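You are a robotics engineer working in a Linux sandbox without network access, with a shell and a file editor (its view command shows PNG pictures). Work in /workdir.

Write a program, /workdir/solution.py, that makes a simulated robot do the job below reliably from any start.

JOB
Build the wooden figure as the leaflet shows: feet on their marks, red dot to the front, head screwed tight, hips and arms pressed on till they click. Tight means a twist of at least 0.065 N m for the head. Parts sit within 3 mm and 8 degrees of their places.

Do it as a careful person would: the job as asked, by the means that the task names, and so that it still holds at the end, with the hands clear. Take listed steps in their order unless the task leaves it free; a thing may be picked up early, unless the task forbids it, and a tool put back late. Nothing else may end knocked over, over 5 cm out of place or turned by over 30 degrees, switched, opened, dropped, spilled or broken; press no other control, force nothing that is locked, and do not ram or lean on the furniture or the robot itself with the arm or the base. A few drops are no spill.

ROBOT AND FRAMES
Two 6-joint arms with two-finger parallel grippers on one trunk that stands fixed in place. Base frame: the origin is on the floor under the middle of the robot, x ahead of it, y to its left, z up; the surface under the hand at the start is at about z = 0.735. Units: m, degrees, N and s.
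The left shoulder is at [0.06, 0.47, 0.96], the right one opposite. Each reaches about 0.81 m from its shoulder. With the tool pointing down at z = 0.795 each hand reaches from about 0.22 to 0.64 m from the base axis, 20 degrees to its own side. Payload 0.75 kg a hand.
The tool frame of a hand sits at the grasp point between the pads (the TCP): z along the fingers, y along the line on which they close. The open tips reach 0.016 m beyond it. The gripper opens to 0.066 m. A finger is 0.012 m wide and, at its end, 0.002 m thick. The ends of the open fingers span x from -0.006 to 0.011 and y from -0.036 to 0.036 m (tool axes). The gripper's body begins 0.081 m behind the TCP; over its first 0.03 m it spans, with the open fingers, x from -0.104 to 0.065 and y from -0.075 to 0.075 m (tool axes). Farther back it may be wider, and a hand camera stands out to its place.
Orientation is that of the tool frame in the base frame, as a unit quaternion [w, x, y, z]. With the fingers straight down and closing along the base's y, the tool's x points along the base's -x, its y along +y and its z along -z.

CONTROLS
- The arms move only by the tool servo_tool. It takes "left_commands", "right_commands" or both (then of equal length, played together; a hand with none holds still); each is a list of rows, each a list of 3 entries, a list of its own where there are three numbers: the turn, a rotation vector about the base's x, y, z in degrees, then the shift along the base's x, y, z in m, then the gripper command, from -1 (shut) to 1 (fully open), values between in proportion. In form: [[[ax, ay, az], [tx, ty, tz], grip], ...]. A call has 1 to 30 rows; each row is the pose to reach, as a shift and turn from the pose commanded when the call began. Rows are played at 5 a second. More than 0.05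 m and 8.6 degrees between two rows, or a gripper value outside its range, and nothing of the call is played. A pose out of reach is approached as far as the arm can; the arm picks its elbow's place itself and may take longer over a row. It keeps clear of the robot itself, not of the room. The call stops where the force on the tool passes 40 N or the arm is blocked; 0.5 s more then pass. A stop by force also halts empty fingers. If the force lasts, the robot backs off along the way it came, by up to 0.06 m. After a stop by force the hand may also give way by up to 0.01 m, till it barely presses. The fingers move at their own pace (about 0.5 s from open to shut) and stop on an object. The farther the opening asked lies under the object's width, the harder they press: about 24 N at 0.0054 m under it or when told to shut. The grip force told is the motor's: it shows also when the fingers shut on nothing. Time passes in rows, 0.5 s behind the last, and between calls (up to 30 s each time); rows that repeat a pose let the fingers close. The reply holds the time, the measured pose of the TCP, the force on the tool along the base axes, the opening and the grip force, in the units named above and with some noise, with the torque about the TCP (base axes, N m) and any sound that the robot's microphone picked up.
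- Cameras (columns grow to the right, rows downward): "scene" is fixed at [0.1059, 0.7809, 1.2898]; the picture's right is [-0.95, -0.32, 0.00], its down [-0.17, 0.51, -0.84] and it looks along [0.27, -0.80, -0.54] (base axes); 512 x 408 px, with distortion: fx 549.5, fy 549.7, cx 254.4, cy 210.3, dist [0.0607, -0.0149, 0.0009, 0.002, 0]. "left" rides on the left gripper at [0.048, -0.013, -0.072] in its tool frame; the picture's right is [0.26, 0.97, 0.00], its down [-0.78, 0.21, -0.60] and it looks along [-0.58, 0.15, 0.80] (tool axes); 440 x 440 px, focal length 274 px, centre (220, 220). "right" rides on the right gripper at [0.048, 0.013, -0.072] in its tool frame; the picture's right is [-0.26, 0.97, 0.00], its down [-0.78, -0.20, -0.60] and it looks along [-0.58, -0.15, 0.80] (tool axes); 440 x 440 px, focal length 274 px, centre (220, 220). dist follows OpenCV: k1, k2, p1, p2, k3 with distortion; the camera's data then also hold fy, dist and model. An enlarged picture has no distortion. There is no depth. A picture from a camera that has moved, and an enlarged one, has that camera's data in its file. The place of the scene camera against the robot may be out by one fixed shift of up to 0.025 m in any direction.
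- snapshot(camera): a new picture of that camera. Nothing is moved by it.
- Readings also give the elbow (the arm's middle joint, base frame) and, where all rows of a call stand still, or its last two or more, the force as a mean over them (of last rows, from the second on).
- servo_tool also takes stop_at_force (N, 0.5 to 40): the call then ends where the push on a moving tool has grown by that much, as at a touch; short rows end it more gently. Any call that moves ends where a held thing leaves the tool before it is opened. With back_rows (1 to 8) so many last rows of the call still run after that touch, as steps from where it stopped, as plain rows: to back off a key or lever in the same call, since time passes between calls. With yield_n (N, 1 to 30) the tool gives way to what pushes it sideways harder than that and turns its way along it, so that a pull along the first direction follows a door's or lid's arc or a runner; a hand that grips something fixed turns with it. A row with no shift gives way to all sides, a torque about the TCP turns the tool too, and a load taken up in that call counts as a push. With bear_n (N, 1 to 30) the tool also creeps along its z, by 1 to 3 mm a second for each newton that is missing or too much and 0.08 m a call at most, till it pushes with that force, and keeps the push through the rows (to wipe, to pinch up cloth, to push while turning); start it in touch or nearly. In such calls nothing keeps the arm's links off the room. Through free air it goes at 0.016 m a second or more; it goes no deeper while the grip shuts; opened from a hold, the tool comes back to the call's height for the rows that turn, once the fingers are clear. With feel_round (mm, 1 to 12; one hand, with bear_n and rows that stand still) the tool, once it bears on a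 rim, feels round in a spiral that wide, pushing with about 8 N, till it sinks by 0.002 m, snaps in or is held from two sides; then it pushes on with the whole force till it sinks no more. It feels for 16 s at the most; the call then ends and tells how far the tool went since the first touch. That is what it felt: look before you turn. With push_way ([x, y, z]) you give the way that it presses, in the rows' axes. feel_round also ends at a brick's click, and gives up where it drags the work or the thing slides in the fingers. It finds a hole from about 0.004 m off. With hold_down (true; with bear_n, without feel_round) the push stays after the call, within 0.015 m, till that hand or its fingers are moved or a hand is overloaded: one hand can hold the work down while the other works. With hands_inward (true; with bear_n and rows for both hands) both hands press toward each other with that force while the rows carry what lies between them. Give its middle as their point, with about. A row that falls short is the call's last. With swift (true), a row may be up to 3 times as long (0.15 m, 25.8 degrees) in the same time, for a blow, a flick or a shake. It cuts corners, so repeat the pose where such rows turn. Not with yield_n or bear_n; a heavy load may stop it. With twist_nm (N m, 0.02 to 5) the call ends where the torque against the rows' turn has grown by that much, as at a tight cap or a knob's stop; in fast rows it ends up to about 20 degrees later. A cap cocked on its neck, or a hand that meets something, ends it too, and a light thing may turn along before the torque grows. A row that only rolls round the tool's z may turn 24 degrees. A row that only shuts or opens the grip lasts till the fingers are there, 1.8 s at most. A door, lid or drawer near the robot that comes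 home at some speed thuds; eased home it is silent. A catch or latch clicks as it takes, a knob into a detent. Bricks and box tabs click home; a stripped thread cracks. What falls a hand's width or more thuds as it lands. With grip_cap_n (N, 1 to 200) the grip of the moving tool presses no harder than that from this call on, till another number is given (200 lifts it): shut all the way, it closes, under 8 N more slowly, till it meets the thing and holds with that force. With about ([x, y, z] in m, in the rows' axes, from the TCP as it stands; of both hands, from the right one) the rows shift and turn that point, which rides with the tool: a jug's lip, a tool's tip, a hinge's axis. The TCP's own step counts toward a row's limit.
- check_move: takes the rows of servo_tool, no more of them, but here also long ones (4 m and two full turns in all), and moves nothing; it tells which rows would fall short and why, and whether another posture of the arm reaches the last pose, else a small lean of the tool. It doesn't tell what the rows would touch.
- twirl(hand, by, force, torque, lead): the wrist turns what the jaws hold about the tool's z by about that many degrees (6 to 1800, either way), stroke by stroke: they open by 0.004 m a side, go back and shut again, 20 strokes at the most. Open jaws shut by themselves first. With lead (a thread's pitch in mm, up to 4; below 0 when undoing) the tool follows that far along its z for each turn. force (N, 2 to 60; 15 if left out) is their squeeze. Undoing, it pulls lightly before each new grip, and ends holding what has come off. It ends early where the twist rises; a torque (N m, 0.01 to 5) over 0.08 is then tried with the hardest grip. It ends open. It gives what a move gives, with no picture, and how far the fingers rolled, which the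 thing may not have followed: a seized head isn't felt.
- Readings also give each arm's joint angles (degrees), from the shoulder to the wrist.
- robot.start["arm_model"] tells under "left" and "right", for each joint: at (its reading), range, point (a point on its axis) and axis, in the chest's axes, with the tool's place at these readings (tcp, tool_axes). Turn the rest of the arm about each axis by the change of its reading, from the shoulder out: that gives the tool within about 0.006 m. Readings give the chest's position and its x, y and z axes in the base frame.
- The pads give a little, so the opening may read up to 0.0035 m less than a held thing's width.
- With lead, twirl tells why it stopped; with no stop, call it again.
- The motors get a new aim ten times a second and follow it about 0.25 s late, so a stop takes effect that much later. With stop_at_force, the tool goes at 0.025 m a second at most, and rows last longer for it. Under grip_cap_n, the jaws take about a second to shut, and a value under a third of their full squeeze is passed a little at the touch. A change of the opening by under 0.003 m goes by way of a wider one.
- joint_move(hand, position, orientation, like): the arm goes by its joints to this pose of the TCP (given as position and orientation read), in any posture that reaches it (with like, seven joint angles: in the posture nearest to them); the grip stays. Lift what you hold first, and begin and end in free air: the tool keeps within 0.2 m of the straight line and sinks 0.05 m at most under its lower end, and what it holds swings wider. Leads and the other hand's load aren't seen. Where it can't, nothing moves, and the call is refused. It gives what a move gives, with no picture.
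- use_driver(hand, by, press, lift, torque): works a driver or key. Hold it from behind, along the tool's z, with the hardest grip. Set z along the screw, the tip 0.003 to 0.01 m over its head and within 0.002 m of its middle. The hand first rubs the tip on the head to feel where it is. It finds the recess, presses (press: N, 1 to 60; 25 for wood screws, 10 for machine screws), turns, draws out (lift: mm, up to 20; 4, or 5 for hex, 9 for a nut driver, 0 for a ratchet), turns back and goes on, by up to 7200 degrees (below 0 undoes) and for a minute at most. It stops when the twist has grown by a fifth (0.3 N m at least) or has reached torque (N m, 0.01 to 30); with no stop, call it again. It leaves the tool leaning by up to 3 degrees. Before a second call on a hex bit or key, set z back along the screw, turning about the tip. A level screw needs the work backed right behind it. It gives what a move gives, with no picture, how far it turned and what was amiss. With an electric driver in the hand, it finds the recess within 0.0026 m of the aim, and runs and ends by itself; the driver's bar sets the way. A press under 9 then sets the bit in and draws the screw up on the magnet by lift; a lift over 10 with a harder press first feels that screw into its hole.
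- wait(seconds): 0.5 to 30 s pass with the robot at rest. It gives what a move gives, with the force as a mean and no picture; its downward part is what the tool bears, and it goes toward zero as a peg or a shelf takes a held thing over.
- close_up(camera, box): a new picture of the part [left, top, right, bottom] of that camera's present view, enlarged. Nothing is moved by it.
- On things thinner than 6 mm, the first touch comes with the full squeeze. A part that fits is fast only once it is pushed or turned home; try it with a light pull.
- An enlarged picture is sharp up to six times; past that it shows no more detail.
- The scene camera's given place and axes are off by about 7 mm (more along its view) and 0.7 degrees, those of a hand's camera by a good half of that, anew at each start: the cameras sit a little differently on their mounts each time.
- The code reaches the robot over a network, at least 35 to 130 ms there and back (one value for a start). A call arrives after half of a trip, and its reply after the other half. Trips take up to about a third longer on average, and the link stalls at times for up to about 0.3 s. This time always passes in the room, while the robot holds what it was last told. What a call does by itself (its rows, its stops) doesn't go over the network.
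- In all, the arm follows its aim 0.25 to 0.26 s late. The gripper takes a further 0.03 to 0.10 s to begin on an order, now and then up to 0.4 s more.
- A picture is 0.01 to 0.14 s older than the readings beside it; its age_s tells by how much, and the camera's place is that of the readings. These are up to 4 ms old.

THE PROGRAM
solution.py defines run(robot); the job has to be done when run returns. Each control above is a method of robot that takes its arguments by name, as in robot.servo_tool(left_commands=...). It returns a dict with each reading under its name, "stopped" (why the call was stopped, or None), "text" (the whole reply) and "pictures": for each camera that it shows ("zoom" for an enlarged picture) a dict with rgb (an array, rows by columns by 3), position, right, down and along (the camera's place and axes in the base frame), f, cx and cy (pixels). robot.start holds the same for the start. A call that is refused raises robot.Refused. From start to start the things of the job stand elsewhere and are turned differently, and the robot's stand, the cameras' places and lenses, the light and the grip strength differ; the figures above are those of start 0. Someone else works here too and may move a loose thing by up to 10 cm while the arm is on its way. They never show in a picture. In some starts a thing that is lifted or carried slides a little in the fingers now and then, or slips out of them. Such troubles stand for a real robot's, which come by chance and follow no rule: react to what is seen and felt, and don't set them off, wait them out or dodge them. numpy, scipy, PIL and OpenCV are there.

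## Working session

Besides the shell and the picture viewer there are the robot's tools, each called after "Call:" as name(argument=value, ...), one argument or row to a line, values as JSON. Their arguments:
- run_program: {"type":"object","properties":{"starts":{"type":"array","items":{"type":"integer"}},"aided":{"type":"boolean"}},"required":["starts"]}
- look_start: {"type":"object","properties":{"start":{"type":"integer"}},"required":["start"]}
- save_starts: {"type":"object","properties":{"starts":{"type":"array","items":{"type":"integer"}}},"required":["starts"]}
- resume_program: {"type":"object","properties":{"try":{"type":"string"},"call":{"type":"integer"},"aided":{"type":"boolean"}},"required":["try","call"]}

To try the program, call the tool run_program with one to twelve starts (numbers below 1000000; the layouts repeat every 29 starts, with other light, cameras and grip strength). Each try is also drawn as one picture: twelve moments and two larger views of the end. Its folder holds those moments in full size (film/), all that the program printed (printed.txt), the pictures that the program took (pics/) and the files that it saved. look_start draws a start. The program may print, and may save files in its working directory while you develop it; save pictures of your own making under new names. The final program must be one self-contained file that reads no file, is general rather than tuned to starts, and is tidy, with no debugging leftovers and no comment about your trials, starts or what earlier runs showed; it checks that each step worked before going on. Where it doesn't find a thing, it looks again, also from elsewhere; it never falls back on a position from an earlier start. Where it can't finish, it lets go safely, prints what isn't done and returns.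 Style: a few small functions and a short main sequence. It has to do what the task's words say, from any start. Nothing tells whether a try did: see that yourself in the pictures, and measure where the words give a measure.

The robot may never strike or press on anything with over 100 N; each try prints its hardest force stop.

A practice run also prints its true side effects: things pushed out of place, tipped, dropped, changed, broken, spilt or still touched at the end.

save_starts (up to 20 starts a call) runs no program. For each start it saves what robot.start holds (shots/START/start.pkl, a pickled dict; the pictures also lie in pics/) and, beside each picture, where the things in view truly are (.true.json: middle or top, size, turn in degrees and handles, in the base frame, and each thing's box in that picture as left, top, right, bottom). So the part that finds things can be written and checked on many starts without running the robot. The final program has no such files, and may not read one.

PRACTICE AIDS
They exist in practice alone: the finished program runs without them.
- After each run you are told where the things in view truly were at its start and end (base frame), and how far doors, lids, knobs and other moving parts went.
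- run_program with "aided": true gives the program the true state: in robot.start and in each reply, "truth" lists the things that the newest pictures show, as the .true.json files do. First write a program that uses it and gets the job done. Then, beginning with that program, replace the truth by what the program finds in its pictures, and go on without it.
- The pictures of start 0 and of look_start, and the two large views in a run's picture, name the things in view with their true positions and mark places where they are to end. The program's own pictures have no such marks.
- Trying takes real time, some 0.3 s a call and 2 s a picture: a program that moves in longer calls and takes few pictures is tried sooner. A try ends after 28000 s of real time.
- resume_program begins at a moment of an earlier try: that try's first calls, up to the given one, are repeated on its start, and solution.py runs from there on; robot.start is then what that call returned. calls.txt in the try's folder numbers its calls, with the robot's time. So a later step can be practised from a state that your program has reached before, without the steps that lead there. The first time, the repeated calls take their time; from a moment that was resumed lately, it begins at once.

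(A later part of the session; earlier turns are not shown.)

```bash
cd /workdir && cat src/g_xidentify.py src/g_survey.py
```

```text
# ---------------------------------------------------------------- telling which part rests where, and how

REVERSIBLE = ("waist", "neck")
COMPASS = np.float32(rings([(0, 1)], count=16)[:, :2])


@cache
def key_points(name):
    """The middle of a part's wood, and about it: its outermost points, points all over it, and points on its metal."""
    wood, metal = (np.vstack([lump.skin for lump in SHAPES[name] if lump.kind == kind] + [np.zeros((0, 3))])
                   for kind in ("wood", "metal"))
    groups = thinned(wood[(wood @ ball(1).T).argmax(0)], 0.002), thinned(wood, 0.012), thinned(metal, 0.012)
    return wood.mean(0), *(np.float32(points - wood.mean(0)) for points in groups)


def likeness(images, name, poses):
    """How well a part with its middle at each of the poses explains the wood and the thin things in the pictures."""
    score = 0
    for view, wood, thin, blur in images:
        seen = np.float32(inv(view.camera) @ poses)
        corners, skin, metal = (view.project(apply(seen, points)) for points in key_points(name)[1:])
        rim = np.take_along_axis(corners, (COMPASS @ np.float32(corners).transpose(0, 2, 1)).argmax(2)[..., None], 1)
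        edge = sample(wood, rim - blur * COMPASS) - sample(wood, rim + blur * COMPASS)
        score += edge.mean(1) + 0.5 * sample(wood, skin).mean(1)
        score += sample(thin, metal).mean(1) if metal.size else 0
    return score


def thin_things(view, scale):
    """Where a picture with so many pixels to the metre shows something as thin as a rod."""
    detail = cv2.absdiff(view.rgb, cv2.medianBlur(view.rgb, int(0.016 * scale) | 1)).max(2)
    return soft(detail / 25 - 0.8) * ~view.masked


def guesses(views, spot, names):
    """For each kind of part the pose at a spot that looks likeliest, bred from random ones."""
    scales, stages = [view.f / norm(view.camera[:3, 3] - spot) for view in views], []
    thins = list(map(thin_things, views, scales))
    for size, keep in ((0.004, 40), (0.003, 30), (0.002, 20), (0.0015, 12), (0.001, 8), (0.001, 1)):
        stages.append((size, keep, [(view, *(cv2.GaussianBlur(np.float32(image), (0, 0), size * scale)
                                             for image in (view.woodenness / 100, thin)), size * scale)
                                    for view, thin, scale in zip(views, thins, scales)]))
    for name in names:
        middle, corners, _, metal = key_points(name)
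        tilt = RANDOM.choice([0, 20, 40, 60, 90, 90, 90, 180], 1000)
        roll = RANDOM.integers(0, 12, 1000) * 30
        if name.endswith("arm"):
            tilt[200:], roll[200:] = 90, roll[200:] // 180 * 180
        poses = spin(2, RANDOM.uniform(0, 7, 1000)) @ spin(0, rad(tilt)) @ spin(2, rad(roll))
        lift = np.outer(-apply(poses, corners)[..., 2].min(1), UP)
        poses = placed(poses, spot + lift + RANDOM.normal(0, [0.004, 0.004, 0], (1000, 3)))
        for size, keep, images in stages:
            best = poses[np.argsort(-likeness(images, name, poses))[:keep]]
            steps = RANDOM.normal(0, [size / 4 / np.vstack([corners, metal]).std()] * 3 + [size / 2] * 3, (240, 6))
            poses = np.array([*best, *map(nudge, itertools.cycle(best), steps)])
        yield Thing(name, best[0] @ shift(*-middle))


def pivoted(thing, turn):
    """The same part, turned about the middle of its wood; the turn is given in its own axes."""
    middle = shift(*key_points(thing.name)[0])
    return Thing(thing.name, thing.pose @ middle @ turn @ inv(middle))


def flipped(thing, axis):
    return pivoted(thing, spin(axis, np.pi))


def explained(views, thing, others=()):
    """The area of wood, less that of other things, which a part covers in the pictures beside some other parts."""
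    total = 0.0
    for view in views:
        mask = np.zeros(view.size[::-1], np.uint8)
        for part in (thing, *others):
            for X in (apply(inv(view.camera) @ part.pose, lump.points) for lump in part.shape if lump.kind == "wood"):
                if X[:, 2].min() > 0.01:
                    paint(mask, view.project(X), int(part is thing))
        total += view.woodenness[mask > 0].sum() * (norm(view.camera[:3, 3] - thing.middle) / view.f) ** 2
    return total


def share(support):
    """The share of an outline that was found in the pictures."""
    good, total = np.sum(support, 0)
    return good / max(total, 25)


def shifted_scene(views, things, slips):
    """The bodies in each view, with each camera shifted across its line of sight by two of the slips."""
    return [view.bodies(things, view.camera @ shift(*slip, 0)) for view, slip in zip(views, slips.reshape(-1, 2))]


def refine(world, views, thing, spread, reaches):
    """Fits a part's pose to pictures, which may each be shifted a little; gives the share of its outline found."""
    centre, around = shift(*thing.middle), world.background([thing])

    def moved(x):
        return nudge(centre, x) @ inv(centre) @ thing.pose

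    def scene(x):
        return shifted_scene(views, [(thing.shape, moved(x))] + around, x[6:])

    result = fit(views, scene, np.r_[spread, [0.001 if views[1:] else 1e-6] * 2 * len(views)], reaches)
    thing.pose = moved(result.x)
    return share([support[0] for support in result.support])


def dot_evidence(views, chest):
    """Above 0 where the pictures show the red dot on the chest's front, below 0 where they show that it is not."""
    patch, seen = apply(chest.pose, box((-0.002, 0, 0.002), (0.0145,), (0.0245, 0.0267, 0.029))), [0.0]
    for view in views:
        if unit(view.camera[:3, 3] - patch[4]) @ chest.pose[:3, 1] > 0.3 and view.sees(patch[4]):
            seen.append(sample(view.classes("red", "wood"), view.pixels(patch[None])).mean((0, 1)) @ [3, -1])
    return sum(seen)


def dot_balance(views, chest):
    return dot_evidence(views, chest) - dot_evidence(views, flipped(chest, 2))


def toe_turn(views, shin, others=()):
    """The turn about its own axis that lays a shin's foot best over the wood in the pictures."""
    angles = rad(np.arange(-180, 180, 5))
    return max(angles, key=lambda angle: explained(views, Thing("shin", shin.pose @ spin(2, angle)), others))


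def rested(thing, down):
    """The part as it rests on the ground, on the face that bears it best of those that look about that way."""
    middle = key_points(thing.name)[0]
    faces = ConvexHull(np.vstack([lump.points for lump in thing.shape]) - middle).equations
    *normal, depth = faces[np.where(faces[:, :3] @ down > np.cos(rad(15)), faces[:, 3], -1).argmax()]
    axis = np.cross(normal, -thing.pose[2, :3])
    thing = pivoted(thing, twist(np.r_[unit(axis) * np.arctan2(norm(axis), -thing.pose[2, :3] @ normal), 0, 0, 0]))
    lowest = apply(thing.pose, middle)[2] + depth
    return Thing(thing.name, raised(thing.pose, min((floor - lowest for floor in (TABLE, BOARD, DISC)), key=abs)))


def identify(world, views, spot, names):
    """The part that suits a spot best, and the share of its outline that is found."""
    found, reaches = {}, [0.006, 0.004, 0.003, 0.002, 0.001, 0.0007]

    def consider(thing):
        if max(found.values(), default=0) < 0.68:
            found[thing] = refine(world, views, thing, [0.15] * 3 + [0.004] * 3, reaches)

    for guess in sorted(guesses(views, spot, names), key=lambda thing: -explained(views, thing))[:3]:
        for axis in {"head": [0], "thigh": [0], "hips": [0], "chest": [0, 1]}.get(guess.name, []):
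            consider(flipped(guess, axis))
        consider(guess)
    for _ in range(10 * (max(found.values()) > 0.15)):
        thing = max(found, key=found.get)
        consider(pivoted(thing, twist(np.r_[RANDOM.normal(0, 0.011 / np.ptp(thing.skin, axis=0).max(), 3), 0, 0, 0])))
    best = max(found, key=found.get)
    if best.name == "shin":
        best, found = Thing("shin", best.pose @ spin(2, toe_turn(views, best))), {}
        consider(best)
    for down, bonus in [(-best.pose[2, :3], 0.08)] + [(-UP, 0.12)] * (best.name in REVERSIBLE):
        thing = rested(best, down)
        found[thing] = refine(world, views, thing, [1e-5, 1e-5, 0.1, 0.004, 0.004, 1e-6], reaches[2:]) + bonus
    thing, score = max(found.items(), key=lambda item: item[1])
    score -= 0.12 * (thing.name.endswith("arm") and abs(thing.pose[2, 1]) < 0.8)
    if thing.name == "chest":
        evidence = dot_balance(views, thing)
        return thing if evidence > 0 else flipped(thing, 2), score * (abs(evidence) > 0.6)
    return flipped(thing, 0) if thing.name in REVERSIBLE and thing.pose[2, 2] < 0 else thing, score


def close_views(views, spot):
    """One picture from each of the places that show a spot best."""
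    views = [view for view in views if view.sees(spot + 0.01 * UP)]
    views.sort(key=lambda view: norm(view.pixels(spot + 0.025 * UP) - view.size / 2))
    return [view for k, view in enumerate(views) if all(norm(view.camera - v.camera) > 0.01 for v in views[:k])][:6]


def missing_parts(world):
    names = [step.name for step in world.todo]
    for thing in world.loose:
        names.remove(thing.name)
    return names


def adopt_parts(world, views, spots):
    """Adds to the loose parts those missing ones that the pictures show at the spots."""
    names = sorted(set(missing_parts(world)))
    found = []
    for spot in spots:
        shown = close_views(views, spot)
        for attempt in range(3 * (len(shown) > 1)):
            found.append(identify(world, shown, spot, names))
            if not 0.25 < found[-1][1] < 0.72 - 0.06 * attempt:
                break
    for thing, score in sorted(found, key=lambda f: -f[1]):
        apart = all(np.median(cKDTree(other.skin).query(thing.skin)[0]) > 0.006 for other in world.loose)
        if score > (0.38 if thing.name == "chest" else 0.5) and apart and thing.name in missing_parts(world):
            world.loose.append(thing)


def fence_off(world, spots, height):
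    """Takes whatever rests at the spots as an obstacle of that height."""
    world.fixed = np.vstack([world.fixed] + [spots + z * UP for z in np.arange(0, height, 0.01)])


def survey(world, hands):
    """Finds the things on the table and, as far as they can be seen, the parts that are not yet on the figure."""
    wide, close = [], []
    for attempt in range(4):
        if attempt != 1:
            go_home(world, hands)
            world.fixed = ceiling()
            area = plane((0.2, -0.32), (0.67, 0.43), 0.04, TABLE).reshape(-1, 3)
            wide += [hand.look() for hand, _ in visit(world, covering_views(world, hands, area, 6 if attempt else 11))]
        map_table(world, wide)
        world.loose = [thing for thing in world.loose if attempt or explained(wide, thing) >= 0]
        spots = wooden_spots(world, wide)
        fence_off(world, spots, 0.11)
        needed = len(spots) and missing_parts(world)
        for hand, points in visit(world, covering_views(world, hands, spots + 0.025 * UP, 12) if needed else []):
            wide.append(hand.look())
            close += [hand.look(point, 0.06) for point in points]
        adopt_parts(world, close, spots)
        if not missing_parts(world):
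            return map_table(world, wide)
    map_table(world, wide)
    fence_off(world, wooden_spots(world, wide), 0.03)


def inspect(world, hands):
    """Finds the figure anew, and the next step's part too if that is already on it."""
    step, sightings, views = world.todo[0], [], []
    untouched = [thing for thing in world.loose if thing is not world.handled and thing.name != step.name]
    world.fixed, world.loose = ceiling(), untouched
    afar = next(filter(None, (find_base(world, hand, world.base[:3, 3]) for hand in hands)), None)
    world.base = settled((afar or search_base(world, hands)[1])[0])
    world.loose = untouched + [Thing(step.name, world.seat(step))]
    points = np.array([world.base[:3, 3], world.loose[-1].middle])
    for hand, _ in visit(world, covering_views(world, hands, points, 5)):
        sightings += [found[0] for found in [find_base(world, hand, points[0])] if found]
        views.append(hand.look(points[1], 0.075))
    if sightings:
        world.base = settled(min(sightings, key=lambda a: sum(norm(a - b) for b in sightings)))
    world.loose, seated = untouched, Thing(step.name, world.seat(step))
    angles = [toe_turn(views, seated, world.figure + untouched)] if step.name == "shin" else [0]
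    turns = spin(2, rad([0, 90, 180, 270]) if step.name == "chest" else angles)
    heights = (0.002, 0.041) if step.name == "chest" else (0.002,)
    spread, reaches = [0.01, 0.01, 0.2, 0.001, 0.001, 0.004], [0.005, 0.003, 0.002, 0.001, 0.0007]
    options = [Thing(step.name, raised(seated.pose @ turn, height)) for height in heights for turn in turns]
    found = {thing: refine(world, views, thing, spread, reaches) for thing in options}
    thing = max(found, key=lambda thing: found[thing] + 0.05 * (step.name == "chest") * dot_balance(views, thing))
    if found[thing] > 0.4 and explained(views, thing) > 0:
        world.loose.append(thing)
        if step.name in SLIDING and norm(gap(world.seat(step), thing.pose)[3:]) < 0.003:
            world.finish(thing)


# ---------------------------------------------------------------- surveying the table

CELL = 0.003
MAP = plane((0.15, -0.45), (0.9, 0.7), CELL, TABLE)


def covering_views(world, hands, points, count):
    """(hand, pose, points shown from a new side) for views that show the points from as many sides as may be."""
    options, sights = [], []
    for hand in hands:
        azimuth, lean, roll, distance = RANDOM.uniform((-40, -30, -50, 0.22), (130, 30, 50, 0.34), (1500, 4)).T
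        turns = tool_turn(azimuth * SIDE[hand.side], lean, roll)
        poses = hand.aimed(RANDOM.choice(points, 1500), turns, distance, 14.0)
        q, reach = hand.solve(poses)
        poses, q = poses[reach > rad(10)], q[reach > rad(10)]
        poses = poses[world.room().clearance(hand, q, FULL_OPENING) > 0.025]
        eyes, X = (poses @ hand.mount)[:, None, :3, 3] - points, apply(inv(poses @ hand.mount), points)
        u, v = X[..., 0] / X[..., 2], X[..., 1] / X[..., 2]
        shown = (X[..., 2] > 0) & (abs(u) < np.clip(0.36 - 0.25 * v, 0, 0.7) + 0.4 * (v < -0.2)) & (abs(v) < 0.68)
        worth = shown * ~behind_stand(eyes + points, -eyes) * np.minimum(0.35 / norm(X, axis=2), 1) ** 2
        options += [(hand, pose) for pose in poses]
        sights.append(np.dstack([unit(eyes), worth]).astype(np.float32))
    sights, chosen = np.concatenate(sights), []
    novelty, seen = np.ones(sights.shape[:2]), np.zeros(len(points))
    while len(chosen) < min(count, len(options)) and seen.min() < 4.5:
        k = (sights[..., 3] * novelty / (1 + seen) ** 2).sum(1).argmax()
        new = (sights[k, :, 3] * novelty[k] > 0.3) & (seen < 4.5)
        novelty[:, new] = np.minimum(novelty, norm(sights[..., :3] - sights[k, :, :3], axis=2) / 0.7)[:, new]
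        seen += sights[k, :, 3] * new
        chosen.append((*options[k], points[new]))
    return sorted(chosen, key=lambda option: (option[0].side, option[0].solve(option[1])[0][5]))


def visit(world, posts):
    """Takes the hands to their posts one after the other, and yields each hand and its points there."""
    for hand, pose, points in posts:
        travel_home(world, hand.other)
        set_opening(world, hand, FULL_OPENING)
        travel(world, hand, pose, 0.02)
        yield hand, points


def votes(views, places):
    """In how many views each place looks like wood, table, board, paper and cloth."""
    return np.moveaxis(sum(sample(view.layers, view.pixels(places)) / np.float32(100) for view in views), -1, 0)


def rectangle(half, x, y):
    """A pattern in the map's cells that fills the ranges x and y."""
    u, v = np.mgrid[-half:half + 1, -half:half + 1] * CELL
    return soft(np.minimum(u - x[0], x[1] - u) / CELL) * soft(np.minimum(v - y[0], y[1] - v) / CELL)


def under(points):
    """The cells of the map under the convex hull of the points."""
    mask = np.zeros(MAP.shape[:2], np.uint8)
    paint(mask, (points - MAP[0, 0])[:, 1::-1] / CELL)
    return mask > 0


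def map_table(world, views):
    """Finds the leaflet, the boards and the cloth, and with them the height of the ground on which parts can be."""
    wood, blue, brown, paper, cloth = votes(views, MAP)
    pattern = rectangle(80, (-0.015, 0.03), (-0.225, 0.225)) - 2 * rectangle(80, (0, 0.03), (-0.21, 0.21))
    leaflet = best_match((blue - paper) / (blue + paper + brown + 1), MAP, pattern, range(-90, 91))[1]
    covered = ndimage.binary_closing(cloth > 0.7 + 4 * (blue + brown) + wood, iterations=5)
    covered |= under(apply(leaflet, LEAFLET.points))
    table = ndimage.binary_opening(blue > 1 + paper, iterations=6)
    disc, ground = under(apply(world.base, SHAPES["base"][3].points)), np.full(table.shape, TABLE)
    points, places = [thinned(apply(leaflet, LEAFLET.skin), 0.005)], MAP + (BOARD - TABLE) * UP
    _, blue, brown, paper, _ = votes(views, places)
    for shape in BOARDS:
        a, b, _ = shape[0].points.max(0)
        pattern = 2 * rectangle(45, (-a, a), (-b, b)) - rectangle(45, (-a - 0.02, a + 0.02), (-b - 0.02, b + 0.02))
        pose = best_match((brown - blue) / (brown + blue + paper + 1) * (ground == TABLE) * ~disc, places, pattern,
                          deg(heading(leaflet[:, 0])) + np.arange(-135, -45, 2))[1]
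        ground[under(apply(pose, shape[0].points))] = BOARD
        points.append(apply(pose, skin_of(shape)))
    for places in (MAP[::2, ::2] + height * UP for height in np.arange(0.004, 0.085, 0.007)):
        _, blue, brown, paper, cloth = votes(views, places)
        points.append(places[cloth > 0.7 + 4 * (blue + brown + paper)])
    free = ndimage.binary_erosion(under(MAP[table | disc | (ground > TABLE)]) & ~covered, iterations=2)
    world.fixed, world.ground = np.vstack(points), np.where(free, ground, np.nan)


def wooden_spots(world, views):
    """The places on the ground at which something wooden rests that is not yet known."""
    ground = np.where(under(apply(world.base, SHAPES["base"][3].points)), DISC, np.nan_to_num(world.ground))
    places, found = np.dstack([MAP[..., :2], ground]), np.zeros(ground.shape, bool)
    known = cKDTree(np.vstack([thing.skin for thing in world.figure[1:] + world.loose] + [[0, 0, 0]]))
    for height in (0.006, 0.022, 0.036):
        wood, blue, brown, paper, cloth = votes(views, places + height * UP)
        wooden = (wood > 1.7 + 2 * blue + brown + 0.5 * (paper + cloth)) & np.isfinite(world.ground)
        wooden[wooden] = known.query(places[wooden] + height * UP)[0] > 0.008 + 0.4 * height
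        found |= ndimage.binary_opening(wooden, np.ones((2, 2)))
    labels, count = ndimage.label(ndimage.binary_dilation(found, iterations=2), np.ones((3, 3)))
    spots = []
    for group in (found & (labels == k + 1) for k in range(count)):
        cores, count = ndimage.label(ndimage.binary_erosion(group, iterations=3))
        for cells in [group] + [cores == k + 1 for k in range(count if count > 1 else 0)]:
            if all(norm(places[cells].mean(0) - spot) > 0.008 for spot in spots):
                spots.append(places[cells].mean(0))
    return np.reshape(spots, (-1, 3))
```

```bash
cd /workdir && sed -n '730,900p' runs/038_start1013/calls.txt | cut -c1-170
```

```text
730 1039.3 s close_up
731 1040.6 s servo_tool
732 1041.6 s servo_tool
733 1042.6 s servo_tool
734 1043.6 s servo_tool
735 1044.7 s servo_tool
736 1046.3 s servo_tool
737 1048.0 s servo_tool
738 1049.6 s servo_tool
739 1055.3 s servo_tool
740 1056.3 s servo_tool
741 1058.2 s servo_tool
742 1058.3 s close_up
743 1065.2 s servo_tool
744 1067.6 s servo_tool
745 1068.6 s servo_tool
746 1072.7 s servo_tool
747 1072.8 s close_up
748 1072.9 s close_up
749 1073.2 s close_up
750 1073.3 s close_up
751 1073.4 s close_up
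752 1073.5 s close_up
753 1073.7 s close_up
754 1074.9 s servo_tool
755 1075.9 s servo_tool
756 1076.0 s close_up
757 1076.1 s close_up
758 1076.2 s close_up
759 1077.4 s servo_tool
760 1079.0 s servo_tool
761 1079.1 s close_up
762 1079.2 s close_up
763 1079.3 s close_up
764 1080.5 s servo_tool
765 1080.7 s close_up
766 1080.8 s close_up
767 1081.1 s close_up
768 1082.6 s servo_tool
769 1083.6 s servo_tool
770 1085.0 s servo_tool
771 1086.6 s servo_tool
772 1086.7 s close_up
773 1086.8 s close_up
774 1086.9 s close_up
775 1091.5 s servo_tool
776 1097.2 s servo_tool
777 1099.4 s servo_tool
778 1099.5 s close_up
779 1105.7 s servo_tool
780 1106.9 s servo_tool
781 1107.0 s close_up
782 1107.3 s close_up
783 1110.1 s servo_tool
784 1110.2 s close_up
785 1110.5 s close_up
786 1115.6 s servo_tool
787 1115.7 s close_up
788 1116.1 s close_up
789 1119.5 s servo_tool
790 1119.6 s close_up
791 1120.0 s close_up
792 1124.0 s servo_tool
793 1125.8 s servo_tool
794 1129.5 s servo_tool
795 1129.6 s close_up
796 1129.9 s close_up
797 1133.9 s servo_tool
798 1138.2 s servo_tool
799 1138.3 s snapshot
800 1142.0 s servo_tool
801 1142.2 s snapshot
802 1145.2 s servo_tool
803 1145.3 s snapshot
804 1148.0 s servo_tool
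805 1148.1 s snapshot
806 1150.5 s servo_tool
807 1150.7 s snapshot
808 1153.5 s servo_tool
809 1153.6 s snapshot
810 1157.0 s servo_tool
811 1161.8 s servo_tool
812 1161.9 s snapshot
813 1167.2 s servo_tool
814 1167.3 s snapshot
815 1169.6 s servo_tool
816 1169.7 s snapshot
817 1172.2 s servo_tool
818 1172.3 s snapshot
819 1175.7 s servo_tool
820 1175.8 s snapshot
821 1184.8 s servo_tool
822 1184.9 s close_up
823 1191.2 s servo_tool
824 1192.4 s servo_tool
825 1192.5 s close_up
826 1192.9 s close_up
827 1198.0 s servo_tool
828 1198.1 s close_up
829 1198.4 s close_up
830 1201.5 s servo_tool
831 1201.6 s close_up
832 1201.9 s close_up
833 1204.7 s servo_tool
834 1204.8 s close_up
835 1205.2 s close_up
836 1209.1 s servo_tool
837 1213.2 s servo_tool
838 1213.3 s close_up
839 1213.6 s close_up
840 1218.1 s servo_tool
841 1222.6 s servo_tool
842 1222.7 s snapshot
843 1227.2 s servo_tool
844 1227.3 s snapshot
845 1229.6 s servo_tool
846 1229.7 s snapshot
847 1233.8 s servo_tool
848 1234.0 s snapshot
849 1237.4 s servo_tool
850 1237.5 s snapshot
851 1240.8 s servo_tool
852 1240.9 s snapshot
853 1244.6 s servo_tool
854 1249.3 s servo_tool
855 1249.4 s snapshot
856 1255.2 s servo_tool
857 1256.2 s servo_tool
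858 1256.3 s snapshot
859 1258.7 s servo_tool
860 1258.8 s snapshot
861 1261.5 s servo_tool
862 1261.6 s snapshot
863 1264.5 s servo_tool
864 1264.6 s snapshot
865 1273.9 s servo_tool
866 1274.0 s close_up
867 1279.7 s servo_tool
868 1279.8 s close_up
869 1280.1 s close_up
870 1283.8 s servo_tool
871 1283.9 s close_up
872 1284.3 s close_up
873 1289.3 s servo_tool
874 1289.4 s close_up
875 1289.7 s close_up
876 1292.1 s servo_tool
877 1292.2 s close_up
878 1292.5 s close_up
879 1296.6 s servo_tool
880 1299.8 s servo_tool
881 1299.9 s close_up
882 1300.2 s close_up
883 1303.8 s servo_tool
884 1308.0 s servo_tool
885 1308.2 s snapshot
886 1311.9 s servo_tool
887 1312.0 s snapshot
888 1315.0 s servo_tool
889 1315.1 s snapshot
890 1317.2 s servo_tool
891 1317.3 s snapshot
892 1321.1 s servo_tool
893 1322.3 s servo_tool
894 1322.4 s snapshot
895 1324.7 s servo_tool
896 1329.1 s servo_tool
897 1329.2 s snapshot
898 1335.0 s servo_tool
899 1336.0 s servo_tool
900 1336.1 s snapshot
```

```bash
cd /workdir && cat src/h_plan.py
```

```text
# ---------------------------------------------------------------- choosing grasps and viewpoints

ALL_ROUND = np.arange(0, 360, 15)

# Where the fingers meet a part (mm), the frame in which they point down at no lean, their azimuths in it, the width
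# between them, how far their tips reach past that place, a penalty (from 1 on, the grip only serves on the table),
# and how far they may lean. Leaning fingers let the base's two rods twist out of them, but not a single rod.
Grip = namedtuple("Grip", "place frame azimuths width depths penalty lean", defaults=[180])


def limb_grips(*rows):
    """Grips across the limbs of a flat arm, from the rows (x, z, slope of the limb, width, penalty)."""
    return [Grip((x, 0, z), spin(1, rad(slope)) @ spin(0, rad(roll)), (0, 180), width, (4, 2.5), penalty)
            for x, z, slope, width, penalty in rows for roll in (80, 90, 100)]


def girth_grip(z, width, depths, penalty=0):
    return Grip((0, 0, z), np.eye(4), ALL_ROUND, width, depths, penalty)


def end_grip(length):
    return Grip((0, 0, length / 2), spin(0, np.pi / 2), (0, 180), length, (3.5,), 1.4)


GRIPS = {
    "shin": [girth_grip(45, 17.1, (9, 5)), girth_grip(27, 14, (4,), 1), end_grip(56)],
    "thigh": [girth_grip(39, 21.3, (10, 6)), girth_grip(16, 17, (4,), 1), end_grip(56)],
    "hips": [Grip((0, 0, 41), np.eye(4), (0, 90, 180, 270), 4.9, (8, 5), 0),
             Grip((0, 0, 9), np.eye(4), (0, 180), 30.4, (5,), 0.6), Grip((0, 0, 9), np.eye(4), (90, 270), 50, (6,), 1),
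             Grip((0, 0, 72), np.eye(4), (0, 90, 180, 270), 4.9, (4,), 1)],
    "waist": [girth_grip(7.5, 24, (4.5, 2.5)), end_grip(14)],
    "chest": [Grip((0, 0, 31), np.eye(4), (0, 180), 29.2, (11,), 0),
              Grip((0, 0, 11), np.eye(4), (90, 270), 38.5, (5,), 0.8),
              *(Grip((0, 0, 21), spin(0, rad(face)), (0, 180), 42, (6,), 1) for face in (-90, 90))],
    "neck": [girth_grip(6.3, 14, (3.5,)), end_grip(11)],
    "head": [girth_grip(19.5, 25.7, (11, 6)), end_grip(34)],
    "hanging arm": limb_grips((16.9, -29.5, 72.3, 12, 0), (13, -17, 72.3, 13.8, 1), (22.7, -54, 81.6, 11.8, 0.7)),
    "waving arm": limb_grips((-15.5, 1.3, 4.6, 13.8, 0), (-31, 2.6, 4.6, 12.2, 0.7), (-51.2, 13.1, 53, 11.8, 1)),
    "base": [Grip((0, 0, z), np.eye(4), (90, 270), 29.6, (9,), 0, 30) for z in (40, 70, 100)]
            + [Grip((x, 0, z), np.eye(4), ALL_ROUND[::2], 3.6, (10,), 0.5, 70) for x in (13, -13) for z in (70, 100)],
    "steady": [Grip((0, 0, 9), np.eye(4), (0, 180), 30.4, (12,), 0),
               Grip((0, 0, 9), np.eye(4), (90, 270), 50, (9,), 0.3)],
}
SPARE, APPROACH = 0.01, 0.035

# Tool poses in a part's frame, as the hand comes to it and as the shut fingers have squared it.
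Grasp = namedtuple("Grasp", "tool held width penalty")


@cache
def grasps_of(name, purpose=None):
    """The grasps at which the gripper is clear of a part."""
    found, tree = [], cKDTree(skin_of(SHAPES[name]))
    skews = [spin(axis, rad(a)) for axis in (0, 2) for a in (-20, 20)] * ((purpose or name) in ("hips", "chest"))
    for grip in GRIPS[purpose or name]:
        azimuth, lean = grid(grip.azimuths, np.arange(-grip.lean, min(grip.lean + 1, 180), 10))
        square = shift(*np.array(grip.place) / 1000) @ grip.frame @ tool_turn(azimuth, lean)
        variants = [(square, np.eye(4), depth, grip.penalty + 0.25 * k) for k, depth in enumerate(grip.depths)]
        variants += [(square[lean % 20 == 10], skew, grip.depths[-1], 1.3) for skew in skews]
        for turns, skew, depth, penalty in variants:
            offset = shift(0 if name == "head" else -0.0033, 0, (depth - 16) / 1000)
            centres = gripper_centres(turns @ skew @ offset, grip.width / 1000 + 0.003)
            clear = (tree.query(centres, distance_upper_bound=0.047)[0] > BALLS[:, 3]).all(1)
            found += [(T @ skew @ offset, T @ offset, grip.width / 1000, penalty) for T in turns[clear]]
    return Grasp(*map(np.array, zip(*found)))


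def merit(hand, room, paths, openings, heavy=False):
    """How good each path of tool poses (n x k) is for reach and clearance; -inf where it will not do.

    The straighter the arm, the larger the force that its friction feigns, above all under a heavy load.
    """
    keys = np.c_[np.rint(paths[:, 0, :3].reshape(len(paths), -1) * 3000), np.rint(openings * 1e4)] + 0.0
    _, first, back = np.unique(keys, axis=0, return_index=True, return_inverse=True)
    q, reach = hand.solve(paths[first])
    reach, gaps, openings = reach.min(1), np.full(len(first), 0.03), openings[first]
    gaps[WRIST * -paths[first, 0, 2, 2] + paths[first, 0, 2, 3] < TABLE + 0.046] = 0
    for k, opening in itertools.product(range(q.shape[1]), np.unique(openings)):
        alive = (reach > rad(2)) & (gaps > 0.0004) & (openings == opening)
        if alive.any():
            gaps[alive] = np.minimum(gaps[alive], room.clearance(hand, q[alive, k], opening, lift=0.004))
    score = np.minimum(reach / rad(18), 1) + 1.5 * np.sqrt(np.clip(gaps / 0.008, 0, 1))
    score -= (4 if heavy else 0.2) * (1 / np.sin(np.clip(q[..., 2].min(1) - KINK, 0.2, np.pi / 2)) - 1)
    return np.where((reach > rad(2)) & (gaps > 0.0004), score, -np.inf)[back.ravel()]


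def lean_of(T):
    """The tool's lean in degrees, counted positive where the hand camera is on the lower side."""
    return deg(np.arccos(np.clip(-T[..., 2, 2], -1, 1))) * np.where(T[..., 2, 0] < 0.1, 1, -1)


Plan = namedtuple("Plan", "score hand thing grasp held width goal drop then", defaults=[None])


def pick_merit(world, hand, thing, grasps):
    tools = thing.pose @ grasps.tool
    paths = np.stack([tools, backed(tools, 0.015), backed(tools, APPROACH), raised(tools, 0.03)], 1)
    score = merit(hand, world.room(), paths, grasps.width + SPARE, thing.name == "base")
    return score - grasps.penalty - 0.4 * (lean_of(tools) / 45) ** 2


def place_merit(world, hand, thing, tools, widths, drop):
    """Merit of lowering a part by the drop to these tool poses, letting go and drawing back."""
    low, above = raised(tools, 0.001), [raised(tools, height) for height in (drop / 2, drop + 0.003, drop + 0.016)]
    paths = np.stack([low, backed(low, 0.02), backed(low, 0.045), *above], 1)
    return merit(hand, world.room([thing]), paths, widths + 0.006, thing.name == "base")


def plans_for(world, hands, thing, goals, step=None, handed=False):
    """Ways to take a part, from its place or the other hand, to goal poses on the table or figure, best first."""
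    grasps, plans, screwed = grasps_of(thing.name), [], step is not None and step.name == "head"
    drop = step.slide / 1000 if step else 0.006
    for hand in hands:
        picks = -grasps.penalty if handed else pick_merit(world, hand, thing, grasps)
        usable = (picks > -np.inf) & (grasps.penalty < (1 if step else 2))
        g, k = (a.ravel() for a in np.meshgrid(np.arange(len(goals)), np.flatnonzero(usable)))
        tools = goals[g] @ grasps.held[k]
        fits = abs(lean_of(tools)) < (2 if screwed else 120)
        g, k, tools = g[fits], k[fits], tools[fits]
        if len(k):
            score = picks[k] + place_merit(world, hand, thing, tools, grasps.width[k], drop)
            score -= 0.5 * np.minimum(abs(lean_of(tools) - 28) / 45, 1.5) ** 2
            score -= 0.1 * screwed * hand.solve(tools)[0][:, 5]
            order = np.argsort(-score)
            best = set(order[:20 if handed else 6]) | set(order[np.unique(g[order], return_index=True)[1]])
            plans += [Plan(score[n], hand, thing, *(field[k[n]] for field in grasps[:3]), goals[g[n]], drop)
                      for n in best if score[n] > -np.inf]
    return sorted(plans, key=lambda plan: -plan.score)


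def least_gaps(centres, other_centres, radii):
    distances = norm(centres[..., None, :] - other_centres[..., None, :, :], axis=-1)
    return (distances - radii[:, None] - radii).min((-2, -1))


def meeting(world, giving, taking):
    """The giver's plan, ending at the best place in free air that suits the grasps of both hands."""
    poses = placed(np.eye(4), RANDOM.uniform((0.24, -0.15, 0.82), (0.5, 0.15, 1.1), (6000, 3)))
    poses[:, :3, :3] = Rotation.random(len(poses), RANDOM).as_matrix()
    reach = np.minimum(*(plan.hand.solve(poses @ plan.held)[1] for plan in (giving, taking)))
    poses = poses[np.argsort(poses[:, 2, 3] - np.minimum(reach, 0.3) * 3)[:80]]
    room, score, arms = world.room([giving.thing]), giving.score + taking.score - 5 * (poses[:, 2, 3] - 0.82), []
    for plan in (giving, taking):
        tools, openings = poses @ plan.held, np.full(len(poses), plan.width + SPARE)
        score += merit(plan.hand, room, np.stack([tools, backed(tools, 0.045)], 1), openings)
        centres, radii = arm_balls(plan.hand, plan.hand.solve(tools)[0], 0)
        arms.append(centres[:, radii > 0.0125])
    score[least_gaps(*arms, radii[radii > 0.0125]) < 0.02] = -np.inf
    score[room.distance(apply(poses, load_of(giving.thing, np.eye(4)))).min(1) < 0.035] = -np.inf
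    return giving._replace(score=score.max(), goal=poses[score.argmax()], then=taking)


def handover_plans(world, hands, thing, goals, step):
    """Ways for one hand to hold a part up, so that the other can take it with a grasp that serves for the step."""
    grasps, plans = grasps_of(thing.name), []
    for hand in hands:
        picks = pick_merit(world, hand, thing, grasps)
        usable = np.argsort(-picks)[:min((picks > -np.inf).sum(), 150)]
        for taking in plans_for(world, [hand.other] * (len(usable) > 0), thing, goals, step, handed=True)[:20]:
            gaps = np.minimum(*(least_gaps(gripper_centres(grasps.held[usable], grasps.width[usable] + spare),
                                           gripper_centres(taking.held, taking.width + SPARE - spare), BALLS[:, 3])
                                for spare in (0, SPARE)))
            score = np.where(gaps > 0.003, picks[usable] + np.minimum(gaps, 0.015) / 0.005, -np.inf)
            giving = Plan(score.max(), hand, thing, *(field[usable[score.argmax()]] for field in grasps[:3]), None, 0)
            plans.append(meeting(world, giving, taking) if giving.score > -np.inf else giving)
    return [plan for plan in plans if plan.score > -np.inf]


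def passable(world, plan):
    """Whether the hand has free paths to the part, and with the part to above its goal."""
    hand, thing, start = plan.hand, plan.thing, plan.thing.pose @ plan.grasp
    stops = home(hand), backed(start, APPROACH), raised(start, 0.03), raised(plan.goal @ plan.held, plan.drop + 0.016)
    q = hand.solve(np.array(stops))[0]
    if route(hand, world.room(), *q[:2], plan.width + SPARE) is None:
        return False
    return (world.holds(thing.name, thing.pose)
            or route(hand, world.room([thing]), *q[2:], plan.width, thing, inv(plan.held)) is not None)


def best_of(world, plans):
    """The best passable plan, or after setbacks one of the better ones; None if there is none."""
    plans = sorted(plans, key=lambda plan: 0.3 * world.setbacks * RANDOM.random() - plan.score)
    return next((plan for plan in plans[:25] if passable(world, plan)), None)


def free_spots(world, without, radius, worth):
    """Places on the bare table with that much room around them, ranked by the room and by worth(places)."""
    spots, points = MAP[::2, ::2].reshape(-1, 3), world.room(without).tree.data
    edge = ndimage.distance_transform_edt(world.ground == TABLE)[::2, ::2].ravel() * CELL
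    low, tall = (cKDTree(points[points[:, 2] > TABLE + height, :2]).query(spots[:, :2])[0] for height in (-0.01, 0.12))
    spare = np.min([low, edge, spots[:, 0] - STAND[0]], 0) - radius
    score, chosen = np.minimum(spare, 0.04) + 0.5 * np.minimum(tall - radius, 0.13) + worth(spots), []
    for k in np.argsort(-np.where(spare > 0.005, score, -9))[:(spare > 0.005).sum()]:
        if len(chosen) < 14 and all(norm(spots[k] - spot) > 0.035 for spot in chosen):
            chosen.append(spots[k])
    return chosen


def reaches_to(places):
    """The level distances of places from the nearer and from the farther shoulder."""
    return np.sort([norm((places - shoulder(side))[..., :2], axis=-1) for side in SIDE], 0)


def parking(world, places):
    """How well both hands can get at parts that rest at these places, and how safe these are from the table's edge."""
    sides = ConvexHull(MAP[np.isfinite(world.ground), :2]).equations
    brink = -(places[:, :2] @ sides[:, :2].T + sides[:, 2]).max(1)
    return np.minimum(places[:, 0], 0.27) - 0.5 * np.maximum(reaches_to(places)[1], 0.56) + 3 * np.minimum(brink, 0.06)


def resting_poses(world, thing):
    """Sets of poses at free spots, turned every way, in which a part stands upright or lies as it did."""
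    rests = [] if thing.name.endswith("arm") else [np.eye(4)]
    if thing.pose[2, 2] < 0.45:
        rests.append(placed(thing.pose, np.zeros(3)))
    sets, turns = [], spin(2, rad(ALL_ROUND[::2]))
    for rest in rests:
        points = apply(rest, skin_of(thing.shape))
        middle = np.r_[(points.min(0) + points.max(0))[:2] / 2, points[:, 2].min()]
        spots = free_spots(world, [thing], norm((points - middle)[:, :2], axis=1).max(), partial(parking, world))
        sets += [(k, shift(*spot) @ turns @ shift(*-middle) @ rest) for k, spot in enumerate(spots)]
    return [poses for _, poses in sorted(sets, key=lambda item: item[0])]


def standing_plans(world, hands, thing):
    """Ways to take a part and to stand it upright, or lay an arm flat, at its own place."""
    upright = shift(*thing.middle[:2], TABLE) @ spin(2, rad(ALL_ROUND[::3]))
    return plans_for(world, hands, thing, thing.pose[None] if thing.name.endswith("arm") else upright)


def relay_plans(world, hands, thing, onward):
    """Ways to put a part elsewhere on the table, scored also by the plans that onward(part) then finds."""
    found, pose = [], thing.pose
    for count, goals in enumerate(resting_poses(world, thing)):
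        scores = {}
        for plan in plans_for(world, hands, thing, goals):
            key = 0 if thing.name in ROUND and goals[0, 2, 2] > 0.99 else plan.goal.tobytes()
            if key not in scores:
                thing.pose = plan.goal
                scores[key], thing.pose = max((after.score for after in onward(thing)), default=-np.inf), pose
            found += [plan._replace(score=min(plan.score, scores[key]))] * int(scores[key] > -np.inf)
        if any(plan.score > 4 - 0.25 * count for plan in found):
            break
    return found


def handiness(places, fronts=(-1, 0)):
    """How well both hands can work on a figure that stands at these places and faces these ways; 0 at best."""
    near, far = reaches_to(places)
    askew = np.arccos(np.clip(-np.asarray(fronts)[..., 0], -1, 1))
    flaws = (near - 0.505) / 0.01, (far - 0.6) / 0.06, (0.3 - places[..., 0]) / 0.05, askew / rad(35) - 0.2
    return -sum(np.maximum(flaw, 0) for flaw in flaws)


def in_the_way(things, places):
    """For each thing, whether it would be in the way of the base at each of the places."""
    return np.array([cKDTree(thing.skin[:, :2]).query(places[..., :2])[0] < 0.071 for thing in things])


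def standing_of(base, facing=True):
    """How handy the base is where it stands; low if it is not flat on the table."""
    return handiness(base.pose[:3, 3], base.pose[:2, 1] if facing else (-1, 0)) - 6 * perched(base.pose)


def base_site(world, base):
    """The handiest place for the base with few parts in the way; its present place if that is nearly as good."""
    def worth(places):
        crowd = in_the_way([thing for thing in world.loose if thing is not base], places).sum(0)
        return handiness(places) - 0.5 * crowd - 2 * norm((places - base.pose[:3, 3])[..., :2], axis=-1)

    spots = free_spots(world, world.loose, 0.062, lambda places: 0.1 * worth(places))
    return spots[0] if spots and worth(spots[0]) > standing_of(base, False) + 0.6 else base.pose[:3, 3]


def base_plans(world, hands, base, site):
    """Ways to bring the base to the site and to turn it to face the robot, or at least more nearly so."""
    goals = shift(*site[:2], DISC) @ spin(2, rad(90 + np.array([0, -15, 15, -45, 45, -90, 90, -135, 135, 180])))
    gains = handiness(goals[:, :3, 3], goals[:, :2, 1]) - standing_of(base)
    return [plan._replace(score=plan.score + 1.5 * handiness(site, plan.goal[:2, 1]))
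            for plan in plans_for(world, hands, base, goals[gains > 0.4])]


def observer_post(world, hand, tools, point, shunned):
    """A pose from which the other hand sees the point from the side while this hand passes these poses.

    Where it can, it keeps away from the shunned directions.
    """
    observer = hand.other
    azimuth, lean, roll, distance, dip = grid(ALL_ROUND, (5, 20, 35, 50), (-35, 0, 35), (0.17, 0.22, 0.29), (4, 20))
    poses = observer.aimed(point, tool_turn(azimuth, lean, roll), distance, dip)
    q, reach = observer.solve(poses)
    sight = unit((poses @ observer.mount)[:, :3, 3] - point)
    own = unit(((tools[0] @ hand.mount)[:3, 3] - point) * [1, 1, 0])
    score = (2 * np.minimum(abs(sight @ np.cross(own, UP)), 0.9) - 2.5 * abs(sight[:, 2] - 0.2) - 3 * distance
             + 0.4 * np.minimum(reach / rad(15), 1) - abs(roll) / 300 - 0.05 * abs(q - observer.q).max(1))
    score -= sum(3 * soft((unit(sight[:, :2]) @ unit(way[:2]) - 0.75) / 0.3) for way in shunned)
    worker = hand.solve(tools)[0]
    things = [thing.skin for thing in world.figure + world.loose if thing is not hand.held]
    room = Room([world.fixed, arm_skin(hand, worker, 0.04)] + things)
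    blinds = Room([arm_skin(hand, worker[0], hand.opening, 0)] + things)
    order = np.argsort(-np.where(reach > rad(4), score, -99))[:(reach > rad(4)).sum()]
    for batch in np.array_split(order, len(order) // 60 + 1):
        rays = point + sight[batch, None] * np.linspace(0.03, 0.15, 21)[:, None]
        good = (room.clearance(observer, q[batch], observer.opening) > 0.014) & (blinds.distance(rays).min(1) > 0.006)
        for k in batch[good][:3]:
            if route(observer, world.room([hand.held], observer), observer.q, q[k], observer.opening) is not None:
                return poses[k]
    raise Trouble("there is no place to watch from")
```

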